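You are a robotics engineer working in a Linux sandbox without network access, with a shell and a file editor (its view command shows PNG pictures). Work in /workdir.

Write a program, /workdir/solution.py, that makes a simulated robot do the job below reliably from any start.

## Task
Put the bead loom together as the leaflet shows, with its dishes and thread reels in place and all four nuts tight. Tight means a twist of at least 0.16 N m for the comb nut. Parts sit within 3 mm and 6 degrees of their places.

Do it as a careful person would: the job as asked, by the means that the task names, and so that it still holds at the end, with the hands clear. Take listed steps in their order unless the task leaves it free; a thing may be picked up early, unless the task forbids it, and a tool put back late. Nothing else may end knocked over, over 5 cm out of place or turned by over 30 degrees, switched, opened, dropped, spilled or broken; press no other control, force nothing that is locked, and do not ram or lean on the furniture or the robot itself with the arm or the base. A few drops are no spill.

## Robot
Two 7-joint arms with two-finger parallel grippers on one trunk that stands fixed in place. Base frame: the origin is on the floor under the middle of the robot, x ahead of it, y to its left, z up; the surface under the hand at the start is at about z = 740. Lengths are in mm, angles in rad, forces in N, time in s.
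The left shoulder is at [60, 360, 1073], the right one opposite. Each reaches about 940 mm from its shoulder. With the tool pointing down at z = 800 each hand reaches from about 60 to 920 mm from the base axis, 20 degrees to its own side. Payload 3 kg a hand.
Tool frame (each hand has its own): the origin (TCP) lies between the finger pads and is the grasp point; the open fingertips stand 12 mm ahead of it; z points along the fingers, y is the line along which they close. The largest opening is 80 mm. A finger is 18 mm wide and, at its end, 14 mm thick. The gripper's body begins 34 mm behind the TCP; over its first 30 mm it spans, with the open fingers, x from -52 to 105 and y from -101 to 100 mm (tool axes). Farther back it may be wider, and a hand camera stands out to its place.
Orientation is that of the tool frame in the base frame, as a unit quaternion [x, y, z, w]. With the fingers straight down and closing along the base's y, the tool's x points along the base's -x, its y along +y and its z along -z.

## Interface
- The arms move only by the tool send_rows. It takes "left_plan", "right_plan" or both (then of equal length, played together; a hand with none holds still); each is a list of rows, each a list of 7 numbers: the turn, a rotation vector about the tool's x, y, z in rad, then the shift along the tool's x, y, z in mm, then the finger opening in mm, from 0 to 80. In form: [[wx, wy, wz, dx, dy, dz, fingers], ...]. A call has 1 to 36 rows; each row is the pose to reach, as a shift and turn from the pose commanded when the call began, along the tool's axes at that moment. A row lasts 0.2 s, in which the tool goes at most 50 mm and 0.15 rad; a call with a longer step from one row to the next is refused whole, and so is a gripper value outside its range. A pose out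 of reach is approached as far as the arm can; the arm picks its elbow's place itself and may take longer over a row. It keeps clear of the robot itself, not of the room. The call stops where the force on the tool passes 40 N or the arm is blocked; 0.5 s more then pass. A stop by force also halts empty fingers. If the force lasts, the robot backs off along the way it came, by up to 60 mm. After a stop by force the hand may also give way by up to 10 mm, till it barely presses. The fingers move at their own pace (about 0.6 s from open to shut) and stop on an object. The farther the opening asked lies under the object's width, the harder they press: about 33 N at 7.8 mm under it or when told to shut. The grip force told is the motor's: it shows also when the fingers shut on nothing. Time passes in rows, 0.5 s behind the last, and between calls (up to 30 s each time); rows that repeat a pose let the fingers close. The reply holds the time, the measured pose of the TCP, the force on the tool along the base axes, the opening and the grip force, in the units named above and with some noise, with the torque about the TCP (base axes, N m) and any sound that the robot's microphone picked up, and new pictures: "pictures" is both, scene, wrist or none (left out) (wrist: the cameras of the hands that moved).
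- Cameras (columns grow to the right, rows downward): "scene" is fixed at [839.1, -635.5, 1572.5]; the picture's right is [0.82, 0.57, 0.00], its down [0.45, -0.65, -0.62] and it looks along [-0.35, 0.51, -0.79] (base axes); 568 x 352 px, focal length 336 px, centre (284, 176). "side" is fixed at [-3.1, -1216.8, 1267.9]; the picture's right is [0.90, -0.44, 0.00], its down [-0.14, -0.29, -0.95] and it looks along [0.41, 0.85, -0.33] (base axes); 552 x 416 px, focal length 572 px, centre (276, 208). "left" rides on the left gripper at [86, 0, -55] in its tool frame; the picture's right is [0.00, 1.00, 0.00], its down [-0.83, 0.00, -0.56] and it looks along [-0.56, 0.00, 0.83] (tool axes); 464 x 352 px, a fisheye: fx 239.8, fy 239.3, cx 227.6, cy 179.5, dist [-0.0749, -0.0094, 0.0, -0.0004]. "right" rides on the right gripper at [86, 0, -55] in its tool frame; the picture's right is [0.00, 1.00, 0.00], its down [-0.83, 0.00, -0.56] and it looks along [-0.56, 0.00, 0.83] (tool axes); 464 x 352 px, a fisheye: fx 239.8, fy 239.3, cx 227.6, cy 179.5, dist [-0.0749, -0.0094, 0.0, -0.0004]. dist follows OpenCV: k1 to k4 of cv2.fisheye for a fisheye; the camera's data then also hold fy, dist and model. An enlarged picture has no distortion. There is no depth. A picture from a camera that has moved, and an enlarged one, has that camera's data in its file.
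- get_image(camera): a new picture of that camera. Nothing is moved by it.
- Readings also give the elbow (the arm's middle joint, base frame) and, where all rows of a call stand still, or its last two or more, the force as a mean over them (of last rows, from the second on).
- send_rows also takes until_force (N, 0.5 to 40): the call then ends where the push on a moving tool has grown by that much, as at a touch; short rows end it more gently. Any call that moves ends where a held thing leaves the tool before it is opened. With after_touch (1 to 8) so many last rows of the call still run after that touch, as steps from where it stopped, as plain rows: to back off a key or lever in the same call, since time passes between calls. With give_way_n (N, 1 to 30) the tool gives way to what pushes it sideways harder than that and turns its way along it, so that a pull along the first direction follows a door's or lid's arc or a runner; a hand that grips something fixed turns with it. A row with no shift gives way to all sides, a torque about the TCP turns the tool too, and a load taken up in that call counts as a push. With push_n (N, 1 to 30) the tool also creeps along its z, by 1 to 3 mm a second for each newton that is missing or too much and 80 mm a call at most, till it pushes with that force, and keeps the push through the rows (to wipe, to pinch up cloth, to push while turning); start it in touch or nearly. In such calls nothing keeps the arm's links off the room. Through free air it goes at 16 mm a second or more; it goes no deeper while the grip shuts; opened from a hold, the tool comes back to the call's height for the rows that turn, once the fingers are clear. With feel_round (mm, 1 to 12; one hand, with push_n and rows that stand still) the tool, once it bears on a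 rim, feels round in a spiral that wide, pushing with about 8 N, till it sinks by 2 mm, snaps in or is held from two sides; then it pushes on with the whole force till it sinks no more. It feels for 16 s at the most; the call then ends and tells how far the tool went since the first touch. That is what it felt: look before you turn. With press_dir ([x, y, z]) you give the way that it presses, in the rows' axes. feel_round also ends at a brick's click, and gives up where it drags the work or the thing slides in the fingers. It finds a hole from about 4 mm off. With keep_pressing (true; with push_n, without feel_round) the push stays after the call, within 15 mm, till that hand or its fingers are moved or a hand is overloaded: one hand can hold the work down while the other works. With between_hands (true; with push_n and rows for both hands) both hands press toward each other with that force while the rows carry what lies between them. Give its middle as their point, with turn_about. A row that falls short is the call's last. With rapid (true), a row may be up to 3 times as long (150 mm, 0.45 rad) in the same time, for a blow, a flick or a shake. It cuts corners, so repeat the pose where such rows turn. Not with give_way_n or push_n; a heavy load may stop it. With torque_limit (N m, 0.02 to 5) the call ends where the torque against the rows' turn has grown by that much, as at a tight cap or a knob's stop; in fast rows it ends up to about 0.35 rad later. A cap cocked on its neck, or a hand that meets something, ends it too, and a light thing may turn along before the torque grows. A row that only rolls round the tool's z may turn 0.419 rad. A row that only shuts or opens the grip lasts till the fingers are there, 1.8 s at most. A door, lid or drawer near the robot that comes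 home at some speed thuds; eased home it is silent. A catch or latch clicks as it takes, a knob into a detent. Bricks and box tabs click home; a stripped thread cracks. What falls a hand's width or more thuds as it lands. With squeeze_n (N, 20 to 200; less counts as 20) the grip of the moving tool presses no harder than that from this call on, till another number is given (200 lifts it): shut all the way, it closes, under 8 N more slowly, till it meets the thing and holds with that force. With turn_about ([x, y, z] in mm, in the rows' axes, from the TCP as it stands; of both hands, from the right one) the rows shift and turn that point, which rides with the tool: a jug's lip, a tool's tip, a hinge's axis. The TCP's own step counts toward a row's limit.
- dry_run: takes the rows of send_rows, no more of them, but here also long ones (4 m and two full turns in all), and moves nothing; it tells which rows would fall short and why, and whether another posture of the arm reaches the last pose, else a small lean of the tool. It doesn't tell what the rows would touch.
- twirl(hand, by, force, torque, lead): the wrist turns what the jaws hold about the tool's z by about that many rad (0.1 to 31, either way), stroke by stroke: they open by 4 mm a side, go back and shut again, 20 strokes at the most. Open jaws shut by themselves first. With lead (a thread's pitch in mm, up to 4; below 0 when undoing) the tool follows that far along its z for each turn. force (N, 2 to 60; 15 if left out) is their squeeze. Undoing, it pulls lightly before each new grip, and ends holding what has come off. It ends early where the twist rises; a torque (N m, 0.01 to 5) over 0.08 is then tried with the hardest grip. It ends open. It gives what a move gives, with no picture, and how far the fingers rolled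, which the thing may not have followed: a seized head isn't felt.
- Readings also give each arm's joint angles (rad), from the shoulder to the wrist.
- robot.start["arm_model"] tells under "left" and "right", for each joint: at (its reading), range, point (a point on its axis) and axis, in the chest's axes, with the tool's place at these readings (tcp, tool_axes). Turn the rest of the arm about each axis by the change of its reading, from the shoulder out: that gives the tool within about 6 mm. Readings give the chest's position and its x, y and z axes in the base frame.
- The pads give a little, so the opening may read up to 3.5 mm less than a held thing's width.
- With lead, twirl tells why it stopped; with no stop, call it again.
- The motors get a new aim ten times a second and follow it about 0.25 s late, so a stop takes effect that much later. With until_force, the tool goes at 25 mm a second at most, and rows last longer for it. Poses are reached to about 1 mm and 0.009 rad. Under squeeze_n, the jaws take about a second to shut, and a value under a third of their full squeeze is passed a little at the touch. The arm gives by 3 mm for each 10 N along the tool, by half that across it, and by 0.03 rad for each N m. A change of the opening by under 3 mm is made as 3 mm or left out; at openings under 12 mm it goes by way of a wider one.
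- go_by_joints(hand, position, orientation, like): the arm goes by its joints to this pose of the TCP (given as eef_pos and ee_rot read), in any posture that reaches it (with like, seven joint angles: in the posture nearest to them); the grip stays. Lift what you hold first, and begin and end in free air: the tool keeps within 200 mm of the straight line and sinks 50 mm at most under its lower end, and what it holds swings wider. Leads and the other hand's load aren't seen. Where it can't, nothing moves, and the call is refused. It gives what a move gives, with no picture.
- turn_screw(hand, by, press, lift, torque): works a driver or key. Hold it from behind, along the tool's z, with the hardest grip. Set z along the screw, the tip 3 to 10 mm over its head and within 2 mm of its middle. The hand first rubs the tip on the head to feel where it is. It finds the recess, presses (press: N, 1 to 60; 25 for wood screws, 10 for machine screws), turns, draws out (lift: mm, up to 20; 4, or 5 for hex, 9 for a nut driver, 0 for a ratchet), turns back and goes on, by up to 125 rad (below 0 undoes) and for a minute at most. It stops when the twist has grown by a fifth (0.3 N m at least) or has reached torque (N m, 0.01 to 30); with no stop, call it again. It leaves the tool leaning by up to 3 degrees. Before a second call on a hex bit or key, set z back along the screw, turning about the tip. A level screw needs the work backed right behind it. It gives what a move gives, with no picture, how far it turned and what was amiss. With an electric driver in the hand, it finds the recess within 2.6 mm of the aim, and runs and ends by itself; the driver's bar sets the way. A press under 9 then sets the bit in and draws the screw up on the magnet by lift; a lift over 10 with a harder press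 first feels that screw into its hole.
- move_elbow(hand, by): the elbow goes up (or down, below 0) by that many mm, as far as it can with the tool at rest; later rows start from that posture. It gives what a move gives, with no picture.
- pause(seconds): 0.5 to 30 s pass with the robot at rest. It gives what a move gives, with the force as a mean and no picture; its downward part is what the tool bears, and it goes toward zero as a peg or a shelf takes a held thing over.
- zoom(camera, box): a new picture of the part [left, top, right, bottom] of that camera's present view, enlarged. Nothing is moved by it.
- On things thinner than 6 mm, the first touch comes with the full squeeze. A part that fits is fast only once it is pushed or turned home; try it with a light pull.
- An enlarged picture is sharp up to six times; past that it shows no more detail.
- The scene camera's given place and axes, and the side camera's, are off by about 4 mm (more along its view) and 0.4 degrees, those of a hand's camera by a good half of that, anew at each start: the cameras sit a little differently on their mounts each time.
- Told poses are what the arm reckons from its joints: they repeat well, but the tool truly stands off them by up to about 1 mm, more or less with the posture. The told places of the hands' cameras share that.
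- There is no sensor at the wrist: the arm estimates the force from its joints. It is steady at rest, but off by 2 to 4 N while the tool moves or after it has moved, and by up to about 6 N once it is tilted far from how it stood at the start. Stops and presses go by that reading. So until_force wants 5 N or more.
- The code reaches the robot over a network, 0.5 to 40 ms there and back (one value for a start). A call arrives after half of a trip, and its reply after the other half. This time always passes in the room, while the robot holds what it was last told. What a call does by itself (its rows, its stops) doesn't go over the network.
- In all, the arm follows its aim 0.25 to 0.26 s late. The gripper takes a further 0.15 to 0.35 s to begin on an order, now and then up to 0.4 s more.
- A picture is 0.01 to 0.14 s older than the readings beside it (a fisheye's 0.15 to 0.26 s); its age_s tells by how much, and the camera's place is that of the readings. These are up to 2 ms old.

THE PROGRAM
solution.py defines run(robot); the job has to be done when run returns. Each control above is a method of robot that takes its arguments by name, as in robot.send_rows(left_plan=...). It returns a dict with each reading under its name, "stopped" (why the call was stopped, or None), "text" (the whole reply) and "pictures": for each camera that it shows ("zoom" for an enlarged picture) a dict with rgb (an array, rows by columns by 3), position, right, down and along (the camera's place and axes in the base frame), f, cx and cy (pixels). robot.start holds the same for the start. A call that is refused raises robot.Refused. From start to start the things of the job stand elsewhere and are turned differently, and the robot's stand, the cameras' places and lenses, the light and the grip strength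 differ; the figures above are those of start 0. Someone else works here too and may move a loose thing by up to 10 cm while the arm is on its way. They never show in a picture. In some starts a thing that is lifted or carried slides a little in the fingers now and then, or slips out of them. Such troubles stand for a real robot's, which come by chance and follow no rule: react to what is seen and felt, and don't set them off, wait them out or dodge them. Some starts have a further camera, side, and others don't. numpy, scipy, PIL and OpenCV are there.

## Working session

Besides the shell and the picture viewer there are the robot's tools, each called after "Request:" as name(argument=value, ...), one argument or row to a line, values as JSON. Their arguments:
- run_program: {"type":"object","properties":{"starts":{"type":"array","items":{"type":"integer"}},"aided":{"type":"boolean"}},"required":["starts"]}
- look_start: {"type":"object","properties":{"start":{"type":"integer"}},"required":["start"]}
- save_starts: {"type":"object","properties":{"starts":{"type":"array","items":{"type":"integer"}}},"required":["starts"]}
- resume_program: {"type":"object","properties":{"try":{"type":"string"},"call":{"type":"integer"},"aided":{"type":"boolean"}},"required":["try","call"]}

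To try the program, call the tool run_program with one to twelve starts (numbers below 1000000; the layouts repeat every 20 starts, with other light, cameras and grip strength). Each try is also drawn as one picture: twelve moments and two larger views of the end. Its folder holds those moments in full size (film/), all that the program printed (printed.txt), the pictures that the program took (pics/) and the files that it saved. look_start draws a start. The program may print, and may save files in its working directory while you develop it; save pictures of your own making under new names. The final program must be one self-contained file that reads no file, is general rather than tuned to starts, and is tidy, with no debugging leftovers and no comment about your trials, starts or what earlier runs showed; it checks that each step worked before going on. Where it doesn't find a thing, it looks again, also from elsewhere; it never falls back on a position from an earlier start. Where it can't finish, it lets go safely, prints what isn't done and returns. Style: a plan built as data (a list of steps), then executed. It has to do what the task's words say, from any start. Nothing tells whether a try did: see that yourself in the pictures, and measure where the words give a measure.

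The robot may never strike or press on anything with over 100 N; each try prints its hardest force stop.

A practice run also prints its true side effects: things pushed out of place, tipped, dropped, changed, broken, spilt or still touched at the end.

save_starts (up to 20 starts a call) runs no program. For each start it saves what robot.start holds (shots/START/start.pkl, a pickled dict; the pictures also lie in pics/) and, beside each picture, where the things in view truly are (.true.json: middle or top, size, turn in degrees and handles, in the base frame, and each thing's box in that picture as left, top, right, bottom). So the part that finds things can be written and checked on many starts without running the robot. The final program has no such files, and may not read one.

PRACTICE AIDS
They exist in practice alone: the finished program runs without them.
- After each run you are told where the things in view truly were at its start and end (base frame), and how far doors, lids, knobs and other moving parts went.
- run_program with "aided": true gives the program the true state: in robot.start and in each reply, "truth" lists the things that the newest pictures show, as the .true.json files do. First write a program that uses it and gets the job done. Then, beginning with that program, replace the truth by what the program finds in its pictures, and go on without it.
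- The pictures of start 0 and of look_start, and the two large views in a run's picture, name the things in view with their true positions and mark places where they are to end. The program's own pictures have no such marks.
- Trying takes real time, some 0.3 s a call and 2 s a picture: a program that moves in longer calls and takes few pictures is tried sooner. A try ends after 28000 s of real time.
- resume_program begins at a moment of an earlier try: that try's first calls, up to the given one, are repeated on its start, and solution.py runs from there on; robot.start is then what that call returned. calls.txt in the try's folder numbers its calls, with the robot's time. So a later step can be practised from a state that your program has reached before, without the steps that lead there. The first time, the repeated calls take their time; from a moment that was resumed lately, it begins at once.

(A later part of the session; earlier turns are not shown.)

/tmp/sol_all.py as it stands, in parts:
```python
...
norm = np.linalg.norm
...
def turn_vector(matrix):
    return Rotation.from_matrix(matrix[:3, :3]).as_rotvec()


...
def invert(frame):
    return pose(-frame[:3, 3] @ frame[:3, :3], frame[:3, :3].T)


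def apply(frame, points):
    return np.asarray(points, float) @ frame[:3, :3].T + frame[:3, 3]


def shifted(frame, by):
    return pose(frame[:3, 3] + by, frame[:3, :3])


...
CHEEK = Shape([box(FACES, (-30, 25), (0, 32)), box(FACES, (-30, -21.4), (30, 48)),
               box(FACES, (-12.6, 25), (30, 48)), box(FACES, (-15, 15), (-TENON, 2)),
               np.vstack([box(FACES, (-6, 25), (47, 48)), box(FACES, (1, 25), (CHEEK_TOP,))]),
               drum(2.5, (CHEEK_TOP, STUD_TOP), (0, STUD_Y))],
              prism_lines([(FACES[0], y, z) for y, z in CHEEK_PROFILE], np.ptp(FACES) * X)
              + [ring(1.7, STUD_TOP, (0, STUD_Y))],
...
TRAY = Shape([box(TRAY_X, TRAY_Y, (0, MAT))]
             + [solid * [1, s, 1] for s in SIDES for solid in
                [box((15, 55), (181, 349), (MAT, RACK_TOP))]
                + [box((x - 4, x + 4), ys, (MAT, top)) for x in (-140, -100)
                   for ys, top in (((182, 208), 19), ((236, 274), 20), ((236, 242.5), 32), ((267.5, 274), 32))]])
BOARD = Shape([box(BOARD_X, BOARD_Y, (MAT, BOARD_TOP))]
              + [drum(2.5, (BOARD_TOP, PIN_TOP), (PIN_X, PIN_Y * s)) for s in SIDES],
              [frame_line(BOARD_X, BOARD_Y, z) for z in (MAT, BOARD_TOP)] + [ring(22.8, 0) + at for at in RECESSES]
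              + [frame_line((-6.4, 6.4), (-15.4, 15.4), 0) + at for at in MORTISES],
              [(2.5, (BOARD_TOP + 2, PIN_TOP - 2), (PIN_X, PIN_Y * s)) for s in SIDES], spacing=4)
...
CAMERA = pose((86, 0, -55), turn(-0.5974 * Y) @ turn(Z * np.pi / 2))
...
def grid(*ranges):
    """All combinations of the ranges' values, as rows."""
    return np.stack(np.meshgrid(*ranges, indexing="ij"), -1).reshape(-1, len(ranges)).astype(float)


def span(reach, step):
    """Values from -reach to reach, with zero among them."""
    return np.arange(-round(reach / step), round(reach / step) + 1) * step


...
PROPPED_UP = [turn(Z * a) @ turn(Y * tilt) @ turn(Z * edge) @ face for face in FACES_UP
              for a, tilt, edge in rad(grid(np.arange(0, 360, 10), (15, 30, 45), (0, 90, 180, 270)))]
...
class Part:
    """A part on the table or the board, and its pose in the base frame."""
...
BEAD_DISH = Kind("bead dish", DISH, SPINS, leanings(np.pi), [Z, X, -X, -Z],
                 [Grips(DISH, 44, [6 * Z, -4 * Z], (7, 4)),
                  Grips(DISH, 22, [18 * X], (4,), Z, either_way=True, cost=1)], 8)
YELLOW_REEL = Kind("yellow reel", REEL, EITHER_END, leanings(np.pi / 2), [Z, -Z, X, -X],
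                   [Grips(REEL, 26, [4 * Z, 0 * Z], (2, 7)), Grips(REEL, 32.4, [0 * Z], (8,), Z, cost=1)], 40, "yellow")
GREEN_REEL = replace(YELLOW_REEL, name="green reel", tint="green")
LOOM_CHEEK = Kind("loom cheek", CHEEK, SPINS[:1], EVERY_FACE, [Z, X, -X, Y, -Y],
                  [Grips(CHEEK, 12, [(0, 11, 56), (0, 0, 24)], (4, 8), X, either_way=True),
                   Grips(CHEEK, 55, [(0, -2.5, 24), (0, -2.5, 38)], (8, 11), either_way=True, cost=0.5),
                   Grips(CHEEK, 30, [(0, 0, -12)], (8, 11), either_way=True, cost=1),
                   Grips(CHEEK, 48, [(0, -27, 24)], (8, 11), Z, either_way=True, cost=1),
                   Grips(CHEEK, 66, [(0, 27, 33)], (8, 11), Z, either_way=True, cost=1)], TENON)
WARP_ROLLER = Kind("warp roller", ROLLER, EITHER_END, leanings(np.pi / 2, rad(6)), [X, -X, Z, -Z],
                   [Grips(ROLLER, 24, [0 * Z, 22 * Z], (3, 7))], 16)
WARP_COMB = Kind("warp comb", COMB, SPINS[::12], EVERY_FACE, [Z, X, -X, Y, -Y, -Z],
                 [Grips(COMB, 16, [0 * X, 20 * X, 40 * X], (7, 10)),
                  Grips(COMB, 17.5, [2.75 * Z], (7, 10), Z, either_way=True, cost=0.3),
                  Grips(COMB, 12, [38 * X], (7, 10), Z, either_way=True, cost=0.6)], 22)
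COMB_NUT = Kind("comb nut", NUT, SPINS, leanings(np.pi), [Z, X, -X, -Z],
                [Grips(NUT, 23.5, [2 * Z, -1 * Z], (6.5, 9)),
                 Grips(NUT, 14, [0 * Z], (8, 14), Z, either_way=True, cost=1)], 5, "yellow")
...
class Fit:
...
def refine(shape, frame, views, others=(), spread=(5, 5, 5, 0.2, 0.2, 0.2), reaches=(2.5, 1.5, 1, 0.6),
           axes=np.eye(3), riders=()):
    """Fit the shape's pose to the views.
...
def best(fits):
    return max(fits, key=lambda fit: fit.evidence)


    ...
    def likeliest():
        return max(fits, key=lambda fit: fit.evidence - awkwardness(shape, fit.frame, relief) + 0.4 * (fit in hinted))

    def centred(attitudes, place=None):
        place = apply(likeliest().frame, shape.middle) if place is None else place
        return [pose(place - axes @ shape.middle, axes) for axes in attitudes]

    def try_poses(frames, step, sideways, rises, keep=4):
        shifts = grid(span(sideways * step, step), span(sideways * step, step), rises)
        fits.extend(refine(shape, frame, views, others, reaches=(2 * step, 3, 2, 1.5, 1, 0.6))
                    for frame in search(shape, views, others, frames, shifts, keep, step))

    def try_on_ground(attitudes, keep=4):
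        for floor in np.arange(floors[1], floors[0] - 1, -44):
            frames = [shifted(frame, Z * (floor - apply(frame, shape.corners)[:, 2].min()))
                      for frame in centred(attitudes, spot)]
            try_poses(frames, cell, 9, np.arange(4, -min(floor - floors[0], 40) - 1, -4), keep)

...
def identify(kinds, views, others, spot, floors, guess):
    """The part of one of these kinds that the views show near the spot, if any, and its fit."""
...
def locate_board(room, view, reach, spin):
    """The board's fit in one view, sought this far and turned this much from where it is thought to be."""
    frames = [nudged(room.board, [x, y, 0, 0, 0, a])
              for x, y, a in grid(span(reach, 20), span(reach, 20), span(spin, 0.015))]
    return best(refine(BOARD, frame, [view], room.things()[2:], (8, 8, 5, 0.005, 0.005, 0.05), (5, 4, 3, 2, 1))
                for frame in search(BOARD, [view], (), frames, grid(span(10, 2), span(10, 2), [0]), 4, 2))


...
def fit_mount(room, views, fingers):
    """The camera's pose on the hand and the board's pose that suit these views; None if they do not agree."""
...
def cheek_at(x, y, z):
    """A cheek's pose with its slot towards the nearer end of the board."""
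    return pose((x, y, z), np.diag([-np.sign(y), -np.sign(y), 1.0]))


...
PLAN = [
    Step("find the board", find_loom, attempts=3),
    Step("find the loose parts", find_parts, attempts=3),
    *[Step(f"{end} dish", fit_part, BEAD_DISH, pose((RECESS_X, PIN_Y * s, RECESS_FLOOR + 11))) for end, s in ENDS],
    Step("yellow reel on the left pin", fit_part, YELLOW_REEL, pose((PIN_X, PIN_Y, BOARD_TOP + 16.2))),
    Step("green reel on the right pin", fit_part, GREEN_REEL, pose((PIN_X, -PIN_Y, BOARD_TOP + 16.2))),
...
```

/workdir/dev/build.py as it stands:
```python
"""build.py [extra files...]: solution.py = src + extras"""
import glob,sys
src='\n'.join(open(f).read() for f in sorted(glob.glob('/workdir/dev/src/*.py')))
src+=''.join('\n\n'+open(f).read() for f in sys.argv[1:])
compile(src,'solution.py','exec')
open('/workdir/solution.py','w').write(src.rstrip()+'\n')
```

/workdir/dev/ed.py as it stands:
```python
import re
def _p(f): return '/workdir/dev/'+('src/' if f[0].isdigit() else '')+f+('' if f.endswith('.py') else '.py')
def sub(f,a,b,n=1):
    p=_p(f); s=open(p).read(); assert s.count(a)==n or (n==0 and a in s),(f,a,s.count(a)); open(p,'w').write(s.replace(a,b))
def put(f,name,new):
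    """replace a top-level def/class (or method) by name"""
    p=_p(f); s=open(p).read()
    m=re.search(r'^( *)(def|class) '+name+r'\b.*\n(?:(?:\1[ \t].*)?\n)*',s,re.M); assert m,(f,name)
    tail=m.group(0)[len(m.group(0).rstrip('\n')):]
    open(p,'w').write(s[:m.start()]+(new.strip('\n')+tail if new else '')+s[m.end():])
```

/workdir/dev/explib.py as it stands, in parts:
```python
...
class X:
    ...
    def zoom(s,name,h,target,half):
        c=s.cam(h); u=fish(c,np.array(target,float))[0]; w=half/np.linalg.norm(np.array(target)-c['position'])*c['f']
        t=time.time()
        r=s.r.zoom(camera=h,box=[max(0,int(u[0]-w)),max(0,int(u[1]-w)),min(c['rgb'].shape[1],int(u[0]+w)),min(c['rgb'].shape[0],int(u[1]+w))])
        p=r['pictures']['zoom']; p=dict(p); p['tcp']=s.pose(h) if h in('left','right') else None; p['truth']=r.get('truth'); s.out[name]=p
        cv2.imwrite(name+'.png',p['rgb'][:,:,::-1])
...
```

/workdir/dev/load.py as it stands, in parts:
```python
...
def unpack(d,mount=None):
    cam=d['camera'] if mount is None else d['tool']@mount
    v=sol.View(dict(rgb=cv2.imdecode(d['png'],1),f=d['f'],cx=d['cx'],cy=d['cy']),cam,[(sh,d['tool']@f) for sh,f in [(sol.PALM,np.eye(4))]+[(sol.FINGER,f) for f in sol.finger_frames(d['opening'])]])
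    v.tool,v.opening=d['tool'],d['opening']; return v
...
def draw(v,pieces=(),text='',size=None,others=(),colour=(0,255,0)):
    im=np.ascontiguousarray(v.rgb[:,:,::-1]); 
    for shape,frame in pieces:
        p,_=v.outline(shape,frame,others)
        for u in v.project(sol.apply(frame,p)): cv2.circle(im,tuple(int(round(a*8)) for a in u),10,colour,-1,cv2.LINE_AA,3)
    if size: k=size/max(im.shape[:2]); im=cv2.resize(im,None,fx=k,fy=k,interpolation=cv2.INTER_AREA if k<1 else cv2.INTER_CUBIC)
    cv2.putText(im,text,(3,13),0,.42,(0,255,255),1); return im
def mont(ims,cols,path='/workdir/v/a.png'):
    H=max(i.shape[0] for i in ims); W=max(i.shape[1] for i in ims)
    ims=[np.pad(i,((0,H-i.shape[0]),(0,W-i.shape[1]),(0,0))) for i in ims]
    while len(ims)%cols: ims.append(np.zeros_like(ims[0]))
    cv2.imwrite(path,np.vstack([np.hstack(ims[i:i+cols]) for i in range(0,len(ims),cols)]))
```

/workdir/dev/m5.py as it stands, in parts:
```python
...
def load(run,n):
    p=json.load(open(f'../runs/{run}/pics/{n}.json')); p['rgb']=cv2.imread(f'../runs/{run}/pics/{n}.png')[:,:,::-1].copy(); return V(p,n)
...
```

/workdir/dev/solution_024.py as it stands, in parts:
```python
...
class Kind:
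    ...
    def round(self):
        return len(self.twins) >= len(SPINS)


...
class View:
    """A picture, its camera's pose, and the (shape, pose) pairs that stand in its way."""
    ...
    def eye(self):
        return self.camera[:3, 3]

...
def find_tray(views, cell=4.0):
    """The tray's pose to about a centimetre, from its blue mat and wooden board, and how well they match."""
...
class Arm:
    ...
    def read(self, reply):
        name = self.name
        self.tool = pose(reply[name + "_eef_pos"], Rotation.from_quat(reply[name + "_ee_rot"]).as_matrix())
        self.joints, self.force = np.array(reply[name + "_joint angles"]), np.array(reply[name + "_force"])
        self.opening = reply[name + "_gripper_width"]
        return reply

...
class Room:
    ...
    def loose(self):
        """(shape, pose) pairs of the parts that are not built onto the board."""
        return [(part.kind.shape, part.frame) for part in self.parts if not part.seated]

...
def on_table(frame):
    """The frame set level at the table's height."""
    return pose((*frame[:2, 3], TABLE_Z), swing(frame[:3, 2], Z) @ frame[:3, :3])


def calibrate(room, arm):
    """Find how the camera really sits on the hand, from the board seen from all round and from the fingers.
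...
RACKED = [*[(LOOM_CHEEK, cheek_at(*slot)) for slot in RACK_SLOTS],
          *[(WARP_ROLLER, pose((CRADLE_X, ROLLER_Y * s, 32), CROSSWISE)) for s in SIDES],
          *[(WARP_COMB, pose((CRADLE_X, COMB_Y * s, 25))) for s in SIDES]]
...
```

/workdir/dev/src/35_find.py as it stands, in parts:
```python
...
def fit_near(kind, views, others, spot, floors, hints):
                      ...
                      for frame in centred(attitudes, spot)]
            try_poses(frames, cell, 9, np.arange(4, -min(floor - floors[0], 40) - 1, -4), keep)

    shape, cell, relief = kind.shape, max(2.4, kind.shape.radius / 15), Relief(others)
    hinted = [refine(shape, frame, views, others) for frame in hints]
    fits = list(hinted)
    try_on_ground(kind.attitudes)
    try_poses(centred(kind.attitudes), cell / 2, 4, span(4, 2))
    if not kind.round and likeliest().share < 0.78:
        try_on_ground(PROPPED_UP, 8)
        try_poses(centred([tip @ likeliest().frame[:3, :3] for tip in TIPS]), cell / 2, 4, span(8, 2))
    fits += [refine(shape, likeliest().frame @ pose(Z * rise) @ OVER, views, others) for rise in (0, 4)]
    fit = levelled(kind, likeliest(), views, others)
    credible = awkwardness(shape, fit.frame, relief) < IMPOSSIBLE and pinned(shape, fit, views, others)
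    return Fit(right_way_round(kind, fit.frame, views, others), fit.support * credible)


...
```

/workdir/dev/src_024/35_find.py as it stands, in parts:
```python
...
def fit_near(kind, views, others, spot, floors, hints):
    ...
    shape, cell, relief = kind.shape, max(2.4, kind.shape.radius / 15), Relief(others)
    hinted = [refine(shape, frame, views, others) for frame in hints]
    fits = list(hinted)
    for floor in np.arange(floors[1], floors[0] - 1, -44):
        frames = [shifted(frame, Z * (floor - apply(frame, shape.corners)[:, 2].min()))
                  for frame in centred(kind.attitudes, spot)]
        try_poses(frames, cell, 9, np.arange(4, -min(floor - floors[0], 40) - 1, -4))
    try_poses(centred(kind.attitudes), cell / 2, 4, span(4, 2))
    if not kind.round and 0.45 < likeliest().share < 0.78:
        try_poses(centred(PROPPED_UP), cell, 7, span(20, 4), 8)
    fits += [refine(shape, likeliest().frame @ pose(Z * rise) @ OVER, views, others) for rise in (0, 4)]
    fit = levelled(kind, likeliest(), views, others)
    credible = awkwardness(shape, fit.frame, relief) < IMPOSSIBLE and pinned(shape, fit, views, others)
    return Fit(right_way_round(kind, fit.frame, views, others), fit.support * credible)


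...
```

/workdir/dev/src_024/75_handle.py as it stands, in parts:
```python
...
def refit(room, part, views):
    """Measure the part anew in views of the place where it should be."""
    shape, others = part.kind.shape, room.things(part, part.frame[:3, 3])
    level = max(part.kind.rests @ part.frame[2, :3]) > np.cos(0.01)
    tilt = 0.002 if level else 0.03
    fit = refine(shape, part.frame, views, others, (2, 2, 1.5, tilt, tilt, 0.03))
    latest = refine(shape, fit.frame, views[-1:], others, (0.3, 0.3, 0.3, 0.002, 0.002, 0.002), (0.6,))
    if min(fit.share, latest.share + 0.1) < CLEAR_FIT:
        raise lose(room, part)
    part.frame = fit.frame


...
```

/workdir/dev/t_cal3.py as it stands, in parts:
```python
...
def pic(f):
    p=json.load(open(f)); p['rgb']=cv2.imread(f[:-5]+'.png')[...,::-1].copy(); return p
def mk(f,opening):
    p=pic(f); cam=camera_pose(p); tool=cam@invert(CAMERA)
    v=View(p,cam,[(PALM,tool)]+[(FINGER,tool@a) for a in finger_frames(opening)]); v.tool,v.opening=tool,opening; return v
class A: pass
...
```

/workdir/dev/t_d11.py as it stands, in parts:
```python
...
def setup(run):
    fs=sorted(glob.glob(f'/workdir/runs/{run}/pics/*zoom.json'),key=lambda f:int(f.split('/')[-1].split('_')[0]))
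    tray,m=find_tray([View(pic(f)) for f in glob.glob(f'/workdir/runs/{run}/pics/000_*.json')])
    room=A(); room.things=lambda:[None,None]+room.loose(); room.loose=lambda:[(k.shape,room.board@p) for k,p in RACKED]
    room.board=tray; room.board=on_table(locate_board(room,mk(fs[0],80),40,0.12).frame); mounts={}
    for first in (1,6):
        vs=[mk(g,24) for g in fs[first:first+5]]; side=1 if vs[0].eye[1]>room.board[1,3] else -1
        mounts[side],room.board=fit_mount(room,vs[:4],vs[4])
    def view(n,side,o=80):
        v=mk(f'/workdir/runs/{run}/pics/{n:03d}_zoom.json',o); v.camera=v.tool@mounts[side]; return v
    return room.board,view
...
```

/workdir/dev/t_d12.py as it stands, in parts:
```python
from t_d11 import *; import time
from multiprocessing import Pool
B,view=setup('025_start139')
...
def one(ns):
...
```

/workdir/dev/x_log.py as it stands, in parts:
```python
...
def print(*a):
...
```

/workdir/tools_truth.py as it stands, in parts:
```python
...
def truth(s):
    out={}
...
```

```bash
cd /workdir/dev; cat > t_d13.py <<'E'
"""replay recorded identifications for cheeks and combs; and look for them at spots where other parts lay"""
from load import *; from sol import *
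from multiprocessing import Pool
K={k.name:k for k in (BEAD_DISH,YELLOW_REEL,GREEN_REEL,COMB_NUT,LOOM_CHEEK,WARP_ROLLER,WARP_COMB)}
def one(job):
    run,n,fake=job; D=pickle.load(open(f'runs/{run}/out.pkl','rb')); I=D['views'][n]['ident']
    E=[e for e in D['events'] if e[0].startswith('id') and e[1][-1]==n][0]; old=float(E[0].split()[1])
    kinds=[K[fake]] if fake else [K[k] for k in set(I['kinds'])]
    views=[unpack(D['views'][i]) for i in range(n-I['n']+1,n+1)]; others=[(getattr(sol,k),f) for k,f in I['others']]
    guess=Part(K[I['guess'][0]],I['guess'][1]) if I.get('guess') and not fake else None
    p,f=identify(kinds,views,others,I['spot'],I['floors'],guess); shape=kinds[0].shape
    d=t=np.nan
    if E[2] and not fake: o=E[2][0][1]; d=norm(apply(f.frame,shape.middle)-apply(o,shape.middle)); t=np.degrees(norm(turn_vector(invert(o)@f.frame)))
    c=apply(f.frame,{'loom cheek':(0,-2.5,36),'warp comb':(0,0,2.75)}[kinds[0].name]); T=[norm(c-x['centre']) for x in I['truth'] if x['name']==kinds[0].name]
    print(run,n,I['n'],'FAKE' if fake else '',kinds[0].name,f'old {old:.2f} new {f.share:.2f} d {d:.1f} t {t:.0f} true-err {min(T,default=np.nan):.1f}',flush=True)
jobs=[]
for run in sorted(os.path.basename(p) for a in sys.argv[1:] for p in glob.glob(f'runs/{a}*')):
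    if not os.path.exists(f'runs/{run}/out.pkl'): continue
    D=pickle.load(open(f'runs/{run}/out.pkl','rb'))
    jobs+=[(run,n,None) for n,v in enumerate(D['views']) if v.get('ident') and set(v['ident']['kinds'])<= {'loom cheek','warp comb'} and 'floors' in v['ident']]
del D; print(len(jobs),flush=True)
with Pool(2) as p: p.map(one,jobs,1)
E
OMP_NUM_THREADS=1 timeout 3000 python t_d13.py 017 018 019 020 021 022 > /tmp/d13.txt 2>&1; cat /tmp/d13.txt | cut -c1-120
```

```text
Still running in the background as job /tmp/bash_jobs.1000/0968dda0026c (pid 9752).
```

```bash
cat /tmp/d13.txt | cut -c1-110 | sed 's/_start/ /; s/loom //; s/warp //'
```

```text
94
017 109 80 2  cheek old 0.55 new 0.71 d 11.8 t 178 true-err nan
017 109 77 2  cheek old 0.46 new 0.73 d 21.8 t 90 true-err nan
017 109 95 2  cheek old 0.82 new 0.82 d 0.1 t 0 true-err nan
017 109 99 2  cheek old 0.82 new 0.83 d 0.1 t 0 true-err nan
017 109 81 3  cheek old 0.71 new 0.70 d 0.4 t 0 true-err nan
018 117 70 2  cheek old 0.76 new 0.75 d 0.1 t 0 true-err nan
019 12 77 2  cheek old 0.83 new 0.83 d 0.0 t 0 true-err 0.7
019 12 111 2  comb old 0.49 new 0.90 d 45.0 t 134 true-err 0.6
019 12 114 2  comb old 0.64 new 0.00 d 22.3 t 72 true-err 5.3
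019 12 117 2  comb old 0.52 new 0.00 d 5.2 t 14 true-err 198.1
019 12 118 3  comb old 0.48 new 0.00 d 7.1 t 2 true-err 195.6
019 12 115 3  comb old 0.54 new 0.85 d 24.7 t 161 true-err 0.6
019 12 128 2  comb old 0.72 new 0.00 d 8.0 t 174 true-err 11.8
019 12 131 2  comb old 0.67 new 0.00 d 27.6 t 0 true-err 202.2
019 12 132 3  comb old 0.63 new 0.00 d 0.3 t 0 true-err 183.0
019 12 129 3  comb old 0.59 new 0.84 d 6.0 t 96 true-err 0.6
019 12 143 2  comb old 0.77 new 0.00 d 0.1 t 180 true-err 182.9
019 12 145 2  comb old 0.74 new 0.00 d 12.2 t 180 true-err 172.4
019 12 147 2  comb old 0.77 new 0.00 d 1.7 t 180 true-err 184.8
019 12 149 2  comb old 0.75 new 0.00 d 8.5 t 180 true-err 186.2
019 12 151 2  comb old 0.77 new 0.00 d 0.2 t 0 true-err 170.9
019 12 153 2  comb old 0.64 new 0.00 d 2.3 t 180 true-err 172.1
019 12 154 3  comb old 0.66 new 0.00 d 37.4 t 180 true-err 154.1
019 12 156 2  comb old 0.76 new 0.00 d 2.7 t 180 true-err 177.2
019 12 158 2  comb old 0.72 new 0.00 d 0.4 t 180 true-err 176.4
019 12 160 2  comb old 0.73 new 0.00 d 8.6 t 180 true-err 161.7
019 12 162 2  comb old 0.66 new 0.00 d 1.2 t 180 true-err 158.0
019 12 163 3  comb old 0.63 new 0.00 d 6.2 t 180 true-err 145.4
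019 12 165 2  comb old 0.73 new 0.00 d 7.3 t 180 true-err 144.6
019 14 73 2  cheek old 0.83 new 0.83 d 0.0 t 0 true-err 0.7
019 14 101 2  comb old 0.84 new 0.84 d 0.0 t 0 true-err 1.1
019 16 76 2  cheek old 0.78 new 0.78 d 0.2 t 0 true-err 1.0
019 16 123 2  comb old 0.82 new 0.82 d 0.1 t 0 true-err 1.2
019 3 73 2  cheek old 0.83 new 0.82 d 0.1 t 0 true-err 0.8
019 16 98 2  cheek old 0.74 new 0.73 d 0.1 t 0 true-err 0.8
019 3 82 2  cheek old 0.82 new 0.81 d 0.0 t 0 true-err 0.7
019 3 109 2  comb old 0.88 new 0.88 d 0.1 t 180 true-err 0.7
019 3 113 2  comb old 0.92 new 0.92 d 0.0 t 0 true-err 0.4
019 4 75 2  cheek old 0.81 new 0.80 d 0.1 t 0 true-err 0.4
019 7 58 2  cheek old 0.83 new 0.83 d 0.1 t 0 true-err 0.7
019 3 106 2  comb old 0.40 new 0.88 d 12.6 t 15 true-err 0.6
019 7 63 2  cheek old 0.83 new 0.83 d 0.2 t 0 true-err 0.4
020 12 86 2  cheek old 0.82 new 0.81 d 0.0 t 0 true-err 1.1
020 12 95 2  cheek old 0.55 new 0.00 d 45.8 t 106 true-err 50.7
020 12 99 2  cheek old 0.87 new 0.85 d 0.0 t 0 true-err 0.6
020 12 103 2  cheek old 0.89 new 0.89 d 0.4 t 0 true-err 1.0
020 12 107 2  cheek old 0.86 new 0.85 d 0.0 t 0 true-err 0.6
020 12 96 3  cheek old 0.58 new 0.60 d 9.8 t 27 true-err 4.7
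020 12 135 2  comb old 0.00 new 0.00 d 40.3 t 164 true-err 3.1
020 12 138 2  comb old 0.00 new 0.00 d 5.8 t 9 true-err 10.9
020 12 140 2  comb old 0.00 new 0.00 d 20.1 t 102 true-err 180.8
020 12 152 2  comb old 0.00 new 0.00 d 8.5 t 0 true-err 175.5
020 12 150 2  comb old 0.00 new 0.00 d 9.7 t 170 true-err 8.3
020 12 156 2  comb old 0.00 new 0.00 d 29.2 t 5 true-err 210.6
020 12 154 2  comb old 0.00 new 0.00 d 7.7 t 176 true-err 64.6
020 12 158 2  comb old 0.00 new 0.00 d 13.2 t 180 true-err 108.6
020 12 168 2  comb old 0.86 new 0.00 d 12.1 t 91 true-err 11.9
020 18 68 2  cheek old 0.00 new 0.00 d 10.4 t 177 true-err 51.2
020 18 71 2  cheek old 0.59 new 0.00 d 9.7 t 162 true-err 44.5
020 18 74 2  cheek old 0.85 new 0.84 d 0.1 t 0 true-err 0.9
020 18 72 3  cheek old 0.00 new 0.00 d 0.4 t 1 true-err 54.3
020 18 107 2  comb old 0.90 new 0.90 d 0.0 t 0 true-err 1.4
020 18 104 2  comb old 0.00 new 0.89 d 66.2 t 156 true-err 2.0
020 3 74 2  cheek old 0.83 new 0.81 d 0.0 t 0 true-err 0.9
020 18 116 2  comb old 0.93 new 0.93 d 0.0 t 0 true-err 0.2
020 3 103 2  comb old 0.81 new 0.81 d 0.1 t 0 true-err 0.4
020 3 112 2  comb old 0.90 new 0.90 d 0.0 t 0 true-err 1.4
020 4 70 2  cheek old 0.85 new 0.85 d 0.0 t 0 true-err 0.5
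020 4 86 2  cheek old 0.86 new 0.85 d 0.1 t 0 true-err 0.6
020 4 90 2  cheek old 0.82 new 0.81 d 0.1 t 0 true-err 0.4
020 4 108 2  comb old 0.92 new 0.92 d 0.0 t 0 true-err 0.6
020 4 112 2  comb old 0.81 new 0.75 d 0.4 t 0 true-err 0.9
020 4 126 2  comb old 0.84 new 0.84 d 0.3 t 0 true-err 1.9
020 4 130 2  comb old 0.84 new 0.84 d 0.0 t 0 true-err 1.1
020 4 134 2  comb old 0.79 new 0.78 d 0.0 t 0 true-err 1.1
020 4 66 2  cheek old 0.86 new 0.00 d 28.3 t 180 true-err 28.6
020 7 82 2  cheek old 0.79 new 0.79 d 0.1 t 0 true-err 1.7
020 7 79 2  cheek old 0.00 new 0.00 d 7.9 t 15 true-err 166.6
020 7 97 2  cheek old 0.80 new 0.79 d 0.3 t 0 true-err 1.1
020 7 101 2  cheek old 0.77 new 0.77 d 0.1 t 0 true-err 1.4
020 7 126 2  comb old 0.91 new 0.91 d 0.0 t 0 true-err 0.4
020 7 135 2  comb old 0.79 new 0.79 d 0.0 t 0 true-err 1.2
020 9 75 2  cheek old 0.83 new 0.83 d 0.1 t 0 true-err 0.8
020 9 85 3  cheek old 0.81 new 0.80 d 0.0 t 0 true-err 1.1
020 9 94 2  cheek old 0.80 new 0.79 d 0.0 t 0 true-err 1.3
020 9 84 2  cheek old 0.67 new 0.00 d 83.0 t 94 true-err 78.3
020 9 117 2  comb old 0.00 new 0.89 d 19.6 t 86 true-err 1.2
020 9 120 2  comb old 0.00 new 0.86 d 22.9 t 93 true-err 0.8
020 9 122 2  comb old 0.00 new 0.42 d 16.8 t 176 true-err 29.0
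020 9 134 2  comb old 0.00 new 0.00 d 45.2 t 177 true-err 110.4
020 9 132 2  comb old 0.00 new 0.00 d 10.6 t 180 true-err 4.8
020 9 136 2  comb old 0.89 new 0.89 d 0.1 t 180 true-err 1.2
020 9 145 2  comb old 0.89 new 0.89 d 0.1 t 0 true-err 1.3
021 4 96 2  comb old 0.93 new 0.93 d 0.0 t 0 true-err 0.5
```

```bash
cd /workdir/dev; cat > _e.py <<'E'
from ed import *
sub('35_find','''    if not kind.round and likeliest().share < 0.78:
        try_on_ground(PROPPED_UP, 8)
''','''    if not kind.round and 0.45 < likeliest().share < 0.78:
        try_poses(centred(PROPPED_UP), cell, 7, span(20, 4), 8)
    if not kind.round and likeliest().share < 0.78:
        try_on_ground(PROPPED_UP, 8)
''')
E
python _e.py; cp /tmp/d13.txt /tmp/d13a.txt; export OMP_NUM_THREADS=1; python t_d12.py > /tmp/d12.txt; timeout 3000 python t_d13.py 017 018 019 020 021 022 > /tmp/d13.txt 2>&1; echo done
```

```text
Still running in the background as job /tmp/bash_jobs.1000/a71a85dd4259 (pid 9929).
```

```bash
cut -c1-30 /tmp/d12.txt; python - <<'E'
import re
rows=[re.match(r'(\S+) (\d+) (\d) +\w+ (\w+) old (\S+) new (\S+) d (\S+) t (\S+) true-err (\S+)',l) for l in open('/tmp/d13.txt')]
rows=[r.groups() for r in rows if r]; print(len(rows))
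for r in rows:
    old,new,d,e=map(float,(r[4],r[5],r[6],r[8]))
    if (old>.6)!=(new>.6) and not (old>.6 and e>100) or new>.6 and (e>2.5 or (old>.6 and d>1)): print(*r)
E
```

```text
(467, 471) share 0.71 [-1.19 -
(467, 471, 476) share 0.71 [ 0
(480, 484) share 0.70 [ 0.9  -
(488, 492) share 0.00 [ 11.88 
(536, 540) share 0.00 [ 10.22 
(536, 540, 545) share 0.75 [-1
(549, 554) share 0.68 [-2.15 -
(563, 567) share 0.76 [ 0.71 -
(611, 615) share 0.72 [ 0.48 -
(620, 624) share 0.72 [ 1.25 -
(667, 671) share 0.71 [-0.33 -
(715, 719) share 0.70 [-0.9  -
94
017_start109 80 2 cheek 0.55 0.71 11.8 178 nan
017_start109 77 2 cheek 0.46 0.73 21.8 90 nan
019_start12 114 2 comb 0.64 0.87 24.5 105 0.9
019_start12 115 3 comb 0.54 0.81 24.7 161 0.7
019_start12 111 2 comb 0.49 0.90 45.0 134 0.6
019_start12 128 2 comb 0.72 0.89 5.4 22 1.3
019_start12 129 3 comb 0.59 0.84 6.0 96 0.6
019_start3 106 2 comb 0.40 0.88 12.6 15 0.6
020_start12 135 2 comb 0.00 0.87 42.5 103 0.6
020_start12 168 2 comb 0.86 0.00 12.1 91 11.9
020_start18 104 2 comb 0.00 0.89 66.2 92 2.0
020_start9 117 2 comb 0.00 0.89 19.6 86 1.2
020_start9 84 2 cheek 0.67 0.81 5.9 11 1.1
020_start9 120 2 comb 0.00 0.86 22.9 93 0.8
```

```bash
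cd /workdir; cat > dev/t_z.py <<'E'
"""t_z.py run t0 t1 [size cols]: montage of a run's zoom pictures"""
import cv2,numpy as np,glob,sys
run='/workdir/runs/'+sys.argv[1]; t0,t1=map(float,sys.argv[2:4]); w=int(sys.argv[4]) if len(sys.argv)>4 else 150; C=int(sys.argv[5]) if len(sys.argv)>5 else 10
T=[float(l.split()[1]) for l in open(run+'/calls.txt') if l.split()[-1]=='zoom']
fs=sorted(glob.glob(run+'/pics/*zoom.png'),key=lambda f:int(f.split('/')[-1].split('_')[0]))
def fit(t,f):
    i=cv2.imread(f); s=w/max(i.shape[:2]); i=cv2.resize(i,None,fx=s,fy=s,interpolation=cv2.INTER_AREA); o=np.zeros((w,w,3),np.uint8); o[:i.shape[0],:i.shape[1]]=i[:w,:w]
    cv2.putText(o,f"{t:.0f} {f.split('/')[-1].split('_')[0]}",(2,11),0,.38,(0,255,255),1); return o
ims=[fit(t,f) for t,f in zip(T,fs) if t0<t<t1]
while len(ims)%C: ims.append(ims[0]*0)
cv2.imwrite('/workdir/v/a.png',np.vstack([np.hstack(ims[k:k+C]) for k in range(0,len(ims),C)]))
E
python dev/t_z.py 025_start130 540 790 170 9
```

```text
(no output)
```

View /workdir/v/a.png

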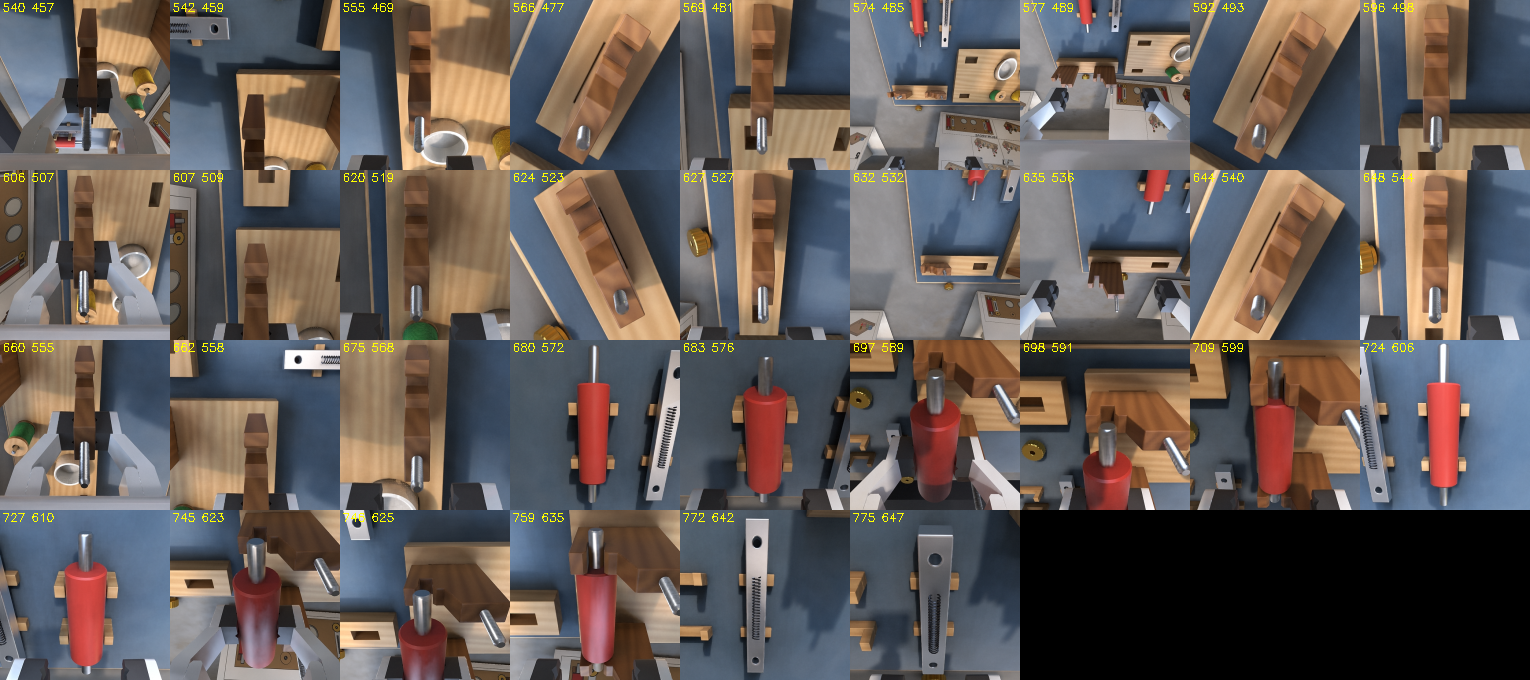

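```bash
cd /workdir/dev; cat > t_d14.py <<'E'
from t_d11 import *
B,view=setup('025_start130'); print(B[:3,3],np.degrees(turn_vector(B))); ims=[]
for ns,y in (((477,481),-215),((493,498),-215),((523,527),-315),((540,544),-315)):
    home=B@cheek_at(35,y,32); others=[(TRAY,B),(BOARD,B)]+([(CHEEK,B@cheek_at(35,-315,32))] if y==-215 else [])
    vs=[view(n,-1,24) for n in ns]
    for name,g in (('refit',refine(CHEEK,home,vs,others,(2,2,1.5,.002,.002,.03))),('wide',refine(CHEEK,home,vs,others,(2,2,1.5,.002,.002,.03),(4,2.5,1.5,1,.6))),('free',refine(CHEEK,home,vs,others,(3,3,3,.03,.03,.03),(4,2.5,1.5,1,.6)))):
        l=refine(CHEEK,g.frame,vs[-1:],others,(0.3,0.3,0.3,0.002,0.002,0.002),(0.6,))
        print(ns,name,f'{g.share:.2f} latest {l.share:.2f}',(invert(home)@g.frame)[:3,3],np.degrees(turn_vector(invert(home)@g.frame)))
        if name=='refit' and ns[0] in(477,523): ims+=[draw(v,[(CHEEK,g.frame)],'',380,others) for v in vs]
mont(ims,4)
E
OMP_NUM_THREADS=1 python t_d14.py
```

```text
[495.28 -14.18 740.  ] [-0.    0.    0.13]
(477, 481) refit 0.83 latest 0.84 [-1.26 -0.28 -0.75] [ 0.01  0.01 -0.32]
(477, 481) wide 0.82 latest 0.84 [-1.26 -0.27 -0.77] [ 0.01  0.01 -0.33]
(477, 481) free 0.83 latest 0.84 [-1.37 -0.23 -0.76] [ 0.06  0.12 -0.23]
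(493, 498) refit 0.82 latest 0.81 [-1.4  -0.41 -0.49] [ 0.01  0.02 -0.55]
(493, 498) wide 0.82 latest 0.81 [-1.4  -0.41 -0.47] [ 0.01  0.02 -0.56]
(493, 498) free 0.82 latest 0.82 [-1.7  -0.2  -0.47] [ 0.25  0.31 -0.29]
(523, 527) refit 0.82 latest 0.85 [-1.68 -0.4  -0.84] [ 0.02  0.01 -0.27]
(523, 527) wide 0.82 latest 0.85 [-1.67 -0.4  -0.83] [ 0.02  0.01 -0.28]
(523, 527) free 0.83 latest 0.85 [-1.92 -0.12 -0.84] [ 0.34  0.25 -0.1 ]
(540, 544) refit 0.82 latest 0.81 [-1.7  -0.28 -1.52] [0.   0.   0.09]
(540, 544) wide 0.81 latest 0.81 [-1.71 -0.28 -1.53] [0.   0.   0.12]
(540, 544) free 0.82 latest 0.81 [-1.9  -0.47 -1.71] [-0.23  0.17  0.26]
```

View /workdir/v/a.png

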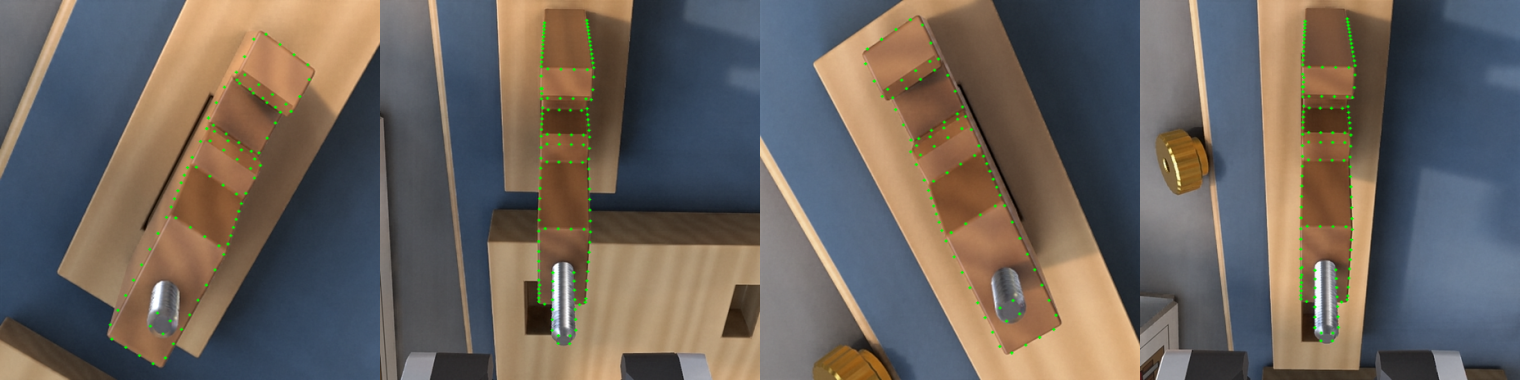

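```bash
cd /workdir/dev; cat > t_d15.py <<'E'
from t_d11 import *
import types
old=types.ModuleType('old'); sys.modules['old']=old; exec(open('/workdir/dev/solution_024.py').read(),old.__dict__)
def old_setup(run):
    fs=sorted(glob.glob(f'/workdir/runs/{run}/pics/*zoom.json'),key=lambda f:int(f.split('/')[-1].split('_')[0]))
    tray,m=find_tray([View(pic(f)) for f in glob.glob(f'/workdir/runs/{run}/pics/000_*.json')])
    room=A(); room.things=lambda:[None,None]+room.loose(); room.loose=lambda:[(k.shape,room.board@p) for k,p in RACKED]
    room.board=tray; room.board=on_table(locate_board(room,mk(fs[0],80),40,0.12).frame); out=[]
    for first in (1,6):
        vs=[mk(g,24) for g in fs[first:first+5]]; side=1 if vs[0].eye[1]>room.board[1,3] else -1
        new=fit_mount(room,vs[:4],vs[4])
        it=iter(vs); arm=A(); arm.side=side; arm.name='x'; arm.look=lambda p:next(it); arm.tool=vs[-1].tool; old.go_and_look=lambda *a:next(it)
        try: room.board=old.calibrate(room,arm)
        except old.Setback: return
        d=lambda a,b:np.r_[b[:3,3]-a[:3,3],np.degrees(turn_vector(b[:3,:3]@a[:3,:3].T))]
        print(run,side,'mount old-new',d(new[0],arm.mount)[:3],'board',d(new[1],room.board)[[0,1,5]],'| new board',new[1][:2,3],round(np.degrees(turn_vector(new[1]))[2],2),flush=True)
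for r in sys.argv[1:]: old_setup(r)
E
OMP_NUM_THREADS=1 python t_d15.py 025_start130 024_start125 024_start128 024_start129 025_start132; grep -n -A22 "^4[0-9][0-9] 56[5-9]" ../runs/025_start130/calls.txt | head -14
```

```text
025_start130 -1 mount old-new [-0.01 -0.    0.  ] board [-0. -0.  0.] | new board [494.7  -14.62] -0.09
025_start130 1 mount old-new [ 0.   -0.01 -0.  ] board [ 0.01 -0.    0.  ] | new board [495.28 -14.18] 0.13
024_start125 1 mount old-new [ 0.01 -0.   -0.  ] board [0. 0. 0.] | new board [545.41  35.88] 0.13
024_start125 -1 mount old-new [-0.01  0.    0.  ] board [-0.  0.  0.] | new board [543.94  35.83] -0.02
024_start128 -1 mount old-new [-0.  0. -0.] board [-0. -0. -0.] | new board [594.35 -65.18] -0.09
024_start128 1 mount old-new [-0.01 -0.01 -0.  ] board [ 0.01 -0.    0.  ] | new board [594.4  -64.86] 0.07
024_start129 -1 mount old-new [ 0.01  0.03 -0.95] board [ 0. -0. -0.] | new board [595.81 -64.38] -0.05
024_start129 1 mount old-new [ 0.  0. -0.] board [-0.  0. -0.] | new board [596.31 -65.18] 0.25
025_start132 1 mount old-new [-0.  0.  0.] board [-0.01  0.   -0.  ] | new board [645.34  35.03] 0.04
025_start132 -1 mount old-new [ 0.01  0.02 -1.03] board [ 0.01 -0.   -0.  ] | new board [646.2   36.25] 0.04
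430:430 565.0 s send_rows
431:431 566.0 s pause
432:432 566.0 s zoom
433:433 566.0 s dry_run
434:434 567.9 s send_rows
435:435 568.9 s pause
436:436 568.9 s zoom
437:437 569.6 s dry_run
438-438 573.1 s send_rows
439-439 574.1 s pause
440-440 574.1 s zoom
441-441 574.2 s dry_run
442-442 575.9 s send_rows
443-443 576.9 s pause
```

```bash
cd /workdir/dev; cat > t_d16.py <<'E'
from t_d11 import *
B,view=setup('025_start130'); rng=np.random.default_rng(0)
for ns,y in (((477,481),-215),((523,527),-315)):
    home=B@cheek_at(35,y,32); others=[(TRAY,B),(BOARD,B)]+([(CHEEK,B@cheek_at(35,-315,32))] if y==-215 else [])
    vs=[view(n,-1,24) for n in ns]; sp=(2,2,1.5,.002,.002,.03)
    for name,f in (('now',lambda h:refine(CHEEK,h,vs,others,sp)),('wide',lambda h:refine(CHEEK,h,vs,others,sp,(4,2.5,1.5,1,.6))),
                   ('multi',lambda h:best(refine(CHEEK,shifted(h,by),vs,others,sp) for by in grid(span(2,2),span(2,2),[0])))):
        print(ns,name,[round(float(f(shifted(home,X*dx)).share),2) for dx in (-4,-3,-2,-1,-.5,0,.25,.5,1,2,3)],[round(float(f(shifted(home,Y*dx)).share),2) for dx in (-3,-2,-1,1,2,3)])
E
OMP_NUM_THREADS=1 python t_d16.py
```

```text
(477, 481) now [0.31, 0.83, 0.83, 0.83, 0.83, 0.83, 0.83, 0.83, 0.52, 0.37, 0.35] [0.66, 0.83, 0.83, 0.83, 0.58, 0.58]
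(477, 481) wide [0.83, 0.83, 0.83, 0.83, 0.83, 0.82, 0.83, 0.83, 0.82, 0.5, 0.34] [0.83, 0.82, 0.83, 0.83, 0.83, 0.58]
(477, 481) multi [0.83, 0.83, 0.83, 0.83, 0.83, 0.83, 0.83, 0.83, 0.83, 0.83, 0.52] [0.83, 0.83, 0.83, 0.83, 0.83, 0.83]
(523, 527) now [0.56, 0.82, 0.82, 0.82, 0.82, 0.82, 0.83, 0.83, 0.48, 0.33, 0.27] [0.62, 0.82, 0.82, 0.82, 0.59, 0.62]
(523, 527) wide [0.83, 0.82, 0.82, 0.82, 0.82, 0.82, 0.82, 0.82, 0.82, 0.33, 0.27] [0.82, 0.82, 0.82, 0.82, 0.82, 0.59]
(523, 527) multi [0.82, 0.82, 0.82, 0.82, 0.82, 0.82, 0.83, 0.83, 0.82, 0.82, 0.48] [0.82, 0.82, 0.82, 0.82, 0.82, 0.82]
```

```bash
cd /workdir/dev; cat > _e.py <<'E'
from ed import *
sub('75_handle','''    fit = refine(shape, part.frame, views, others, (2, 2, 1.5, tilt, tilt, 0.03))
''','''    fit = best(refine(shape, shifted(part.frame, by), views, others, (2, 2, 1.5, tilt, tilt, 0.03))
               for by in grid(span(2, 2), span(2, 2), [0]))
''')
E
python _e.py; cat > x_cal.py <<'E'
# development only: refuse each arm's first calibration, so that the second viewpoints are used
_fit_mount=fit_mount; _n=[0]
def fit_mount(room,views,fingers):
    r=_fit_mount(room,views,fingers); _n[0]+=1
    print('mount',_n[0],r and ((r[0][:3,3]-CAMERA[:3,3]).round(2),r[1][:3,3].round(2)))
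    return None if _n[0]%2 else r
PLAN[:]=[PLAN[0],PLAN[-1]]
E
cd ..; python dev/build.py dev/x_cal.py; awk 'length>120' dev/src/*.py
```

```text
(no output)
```

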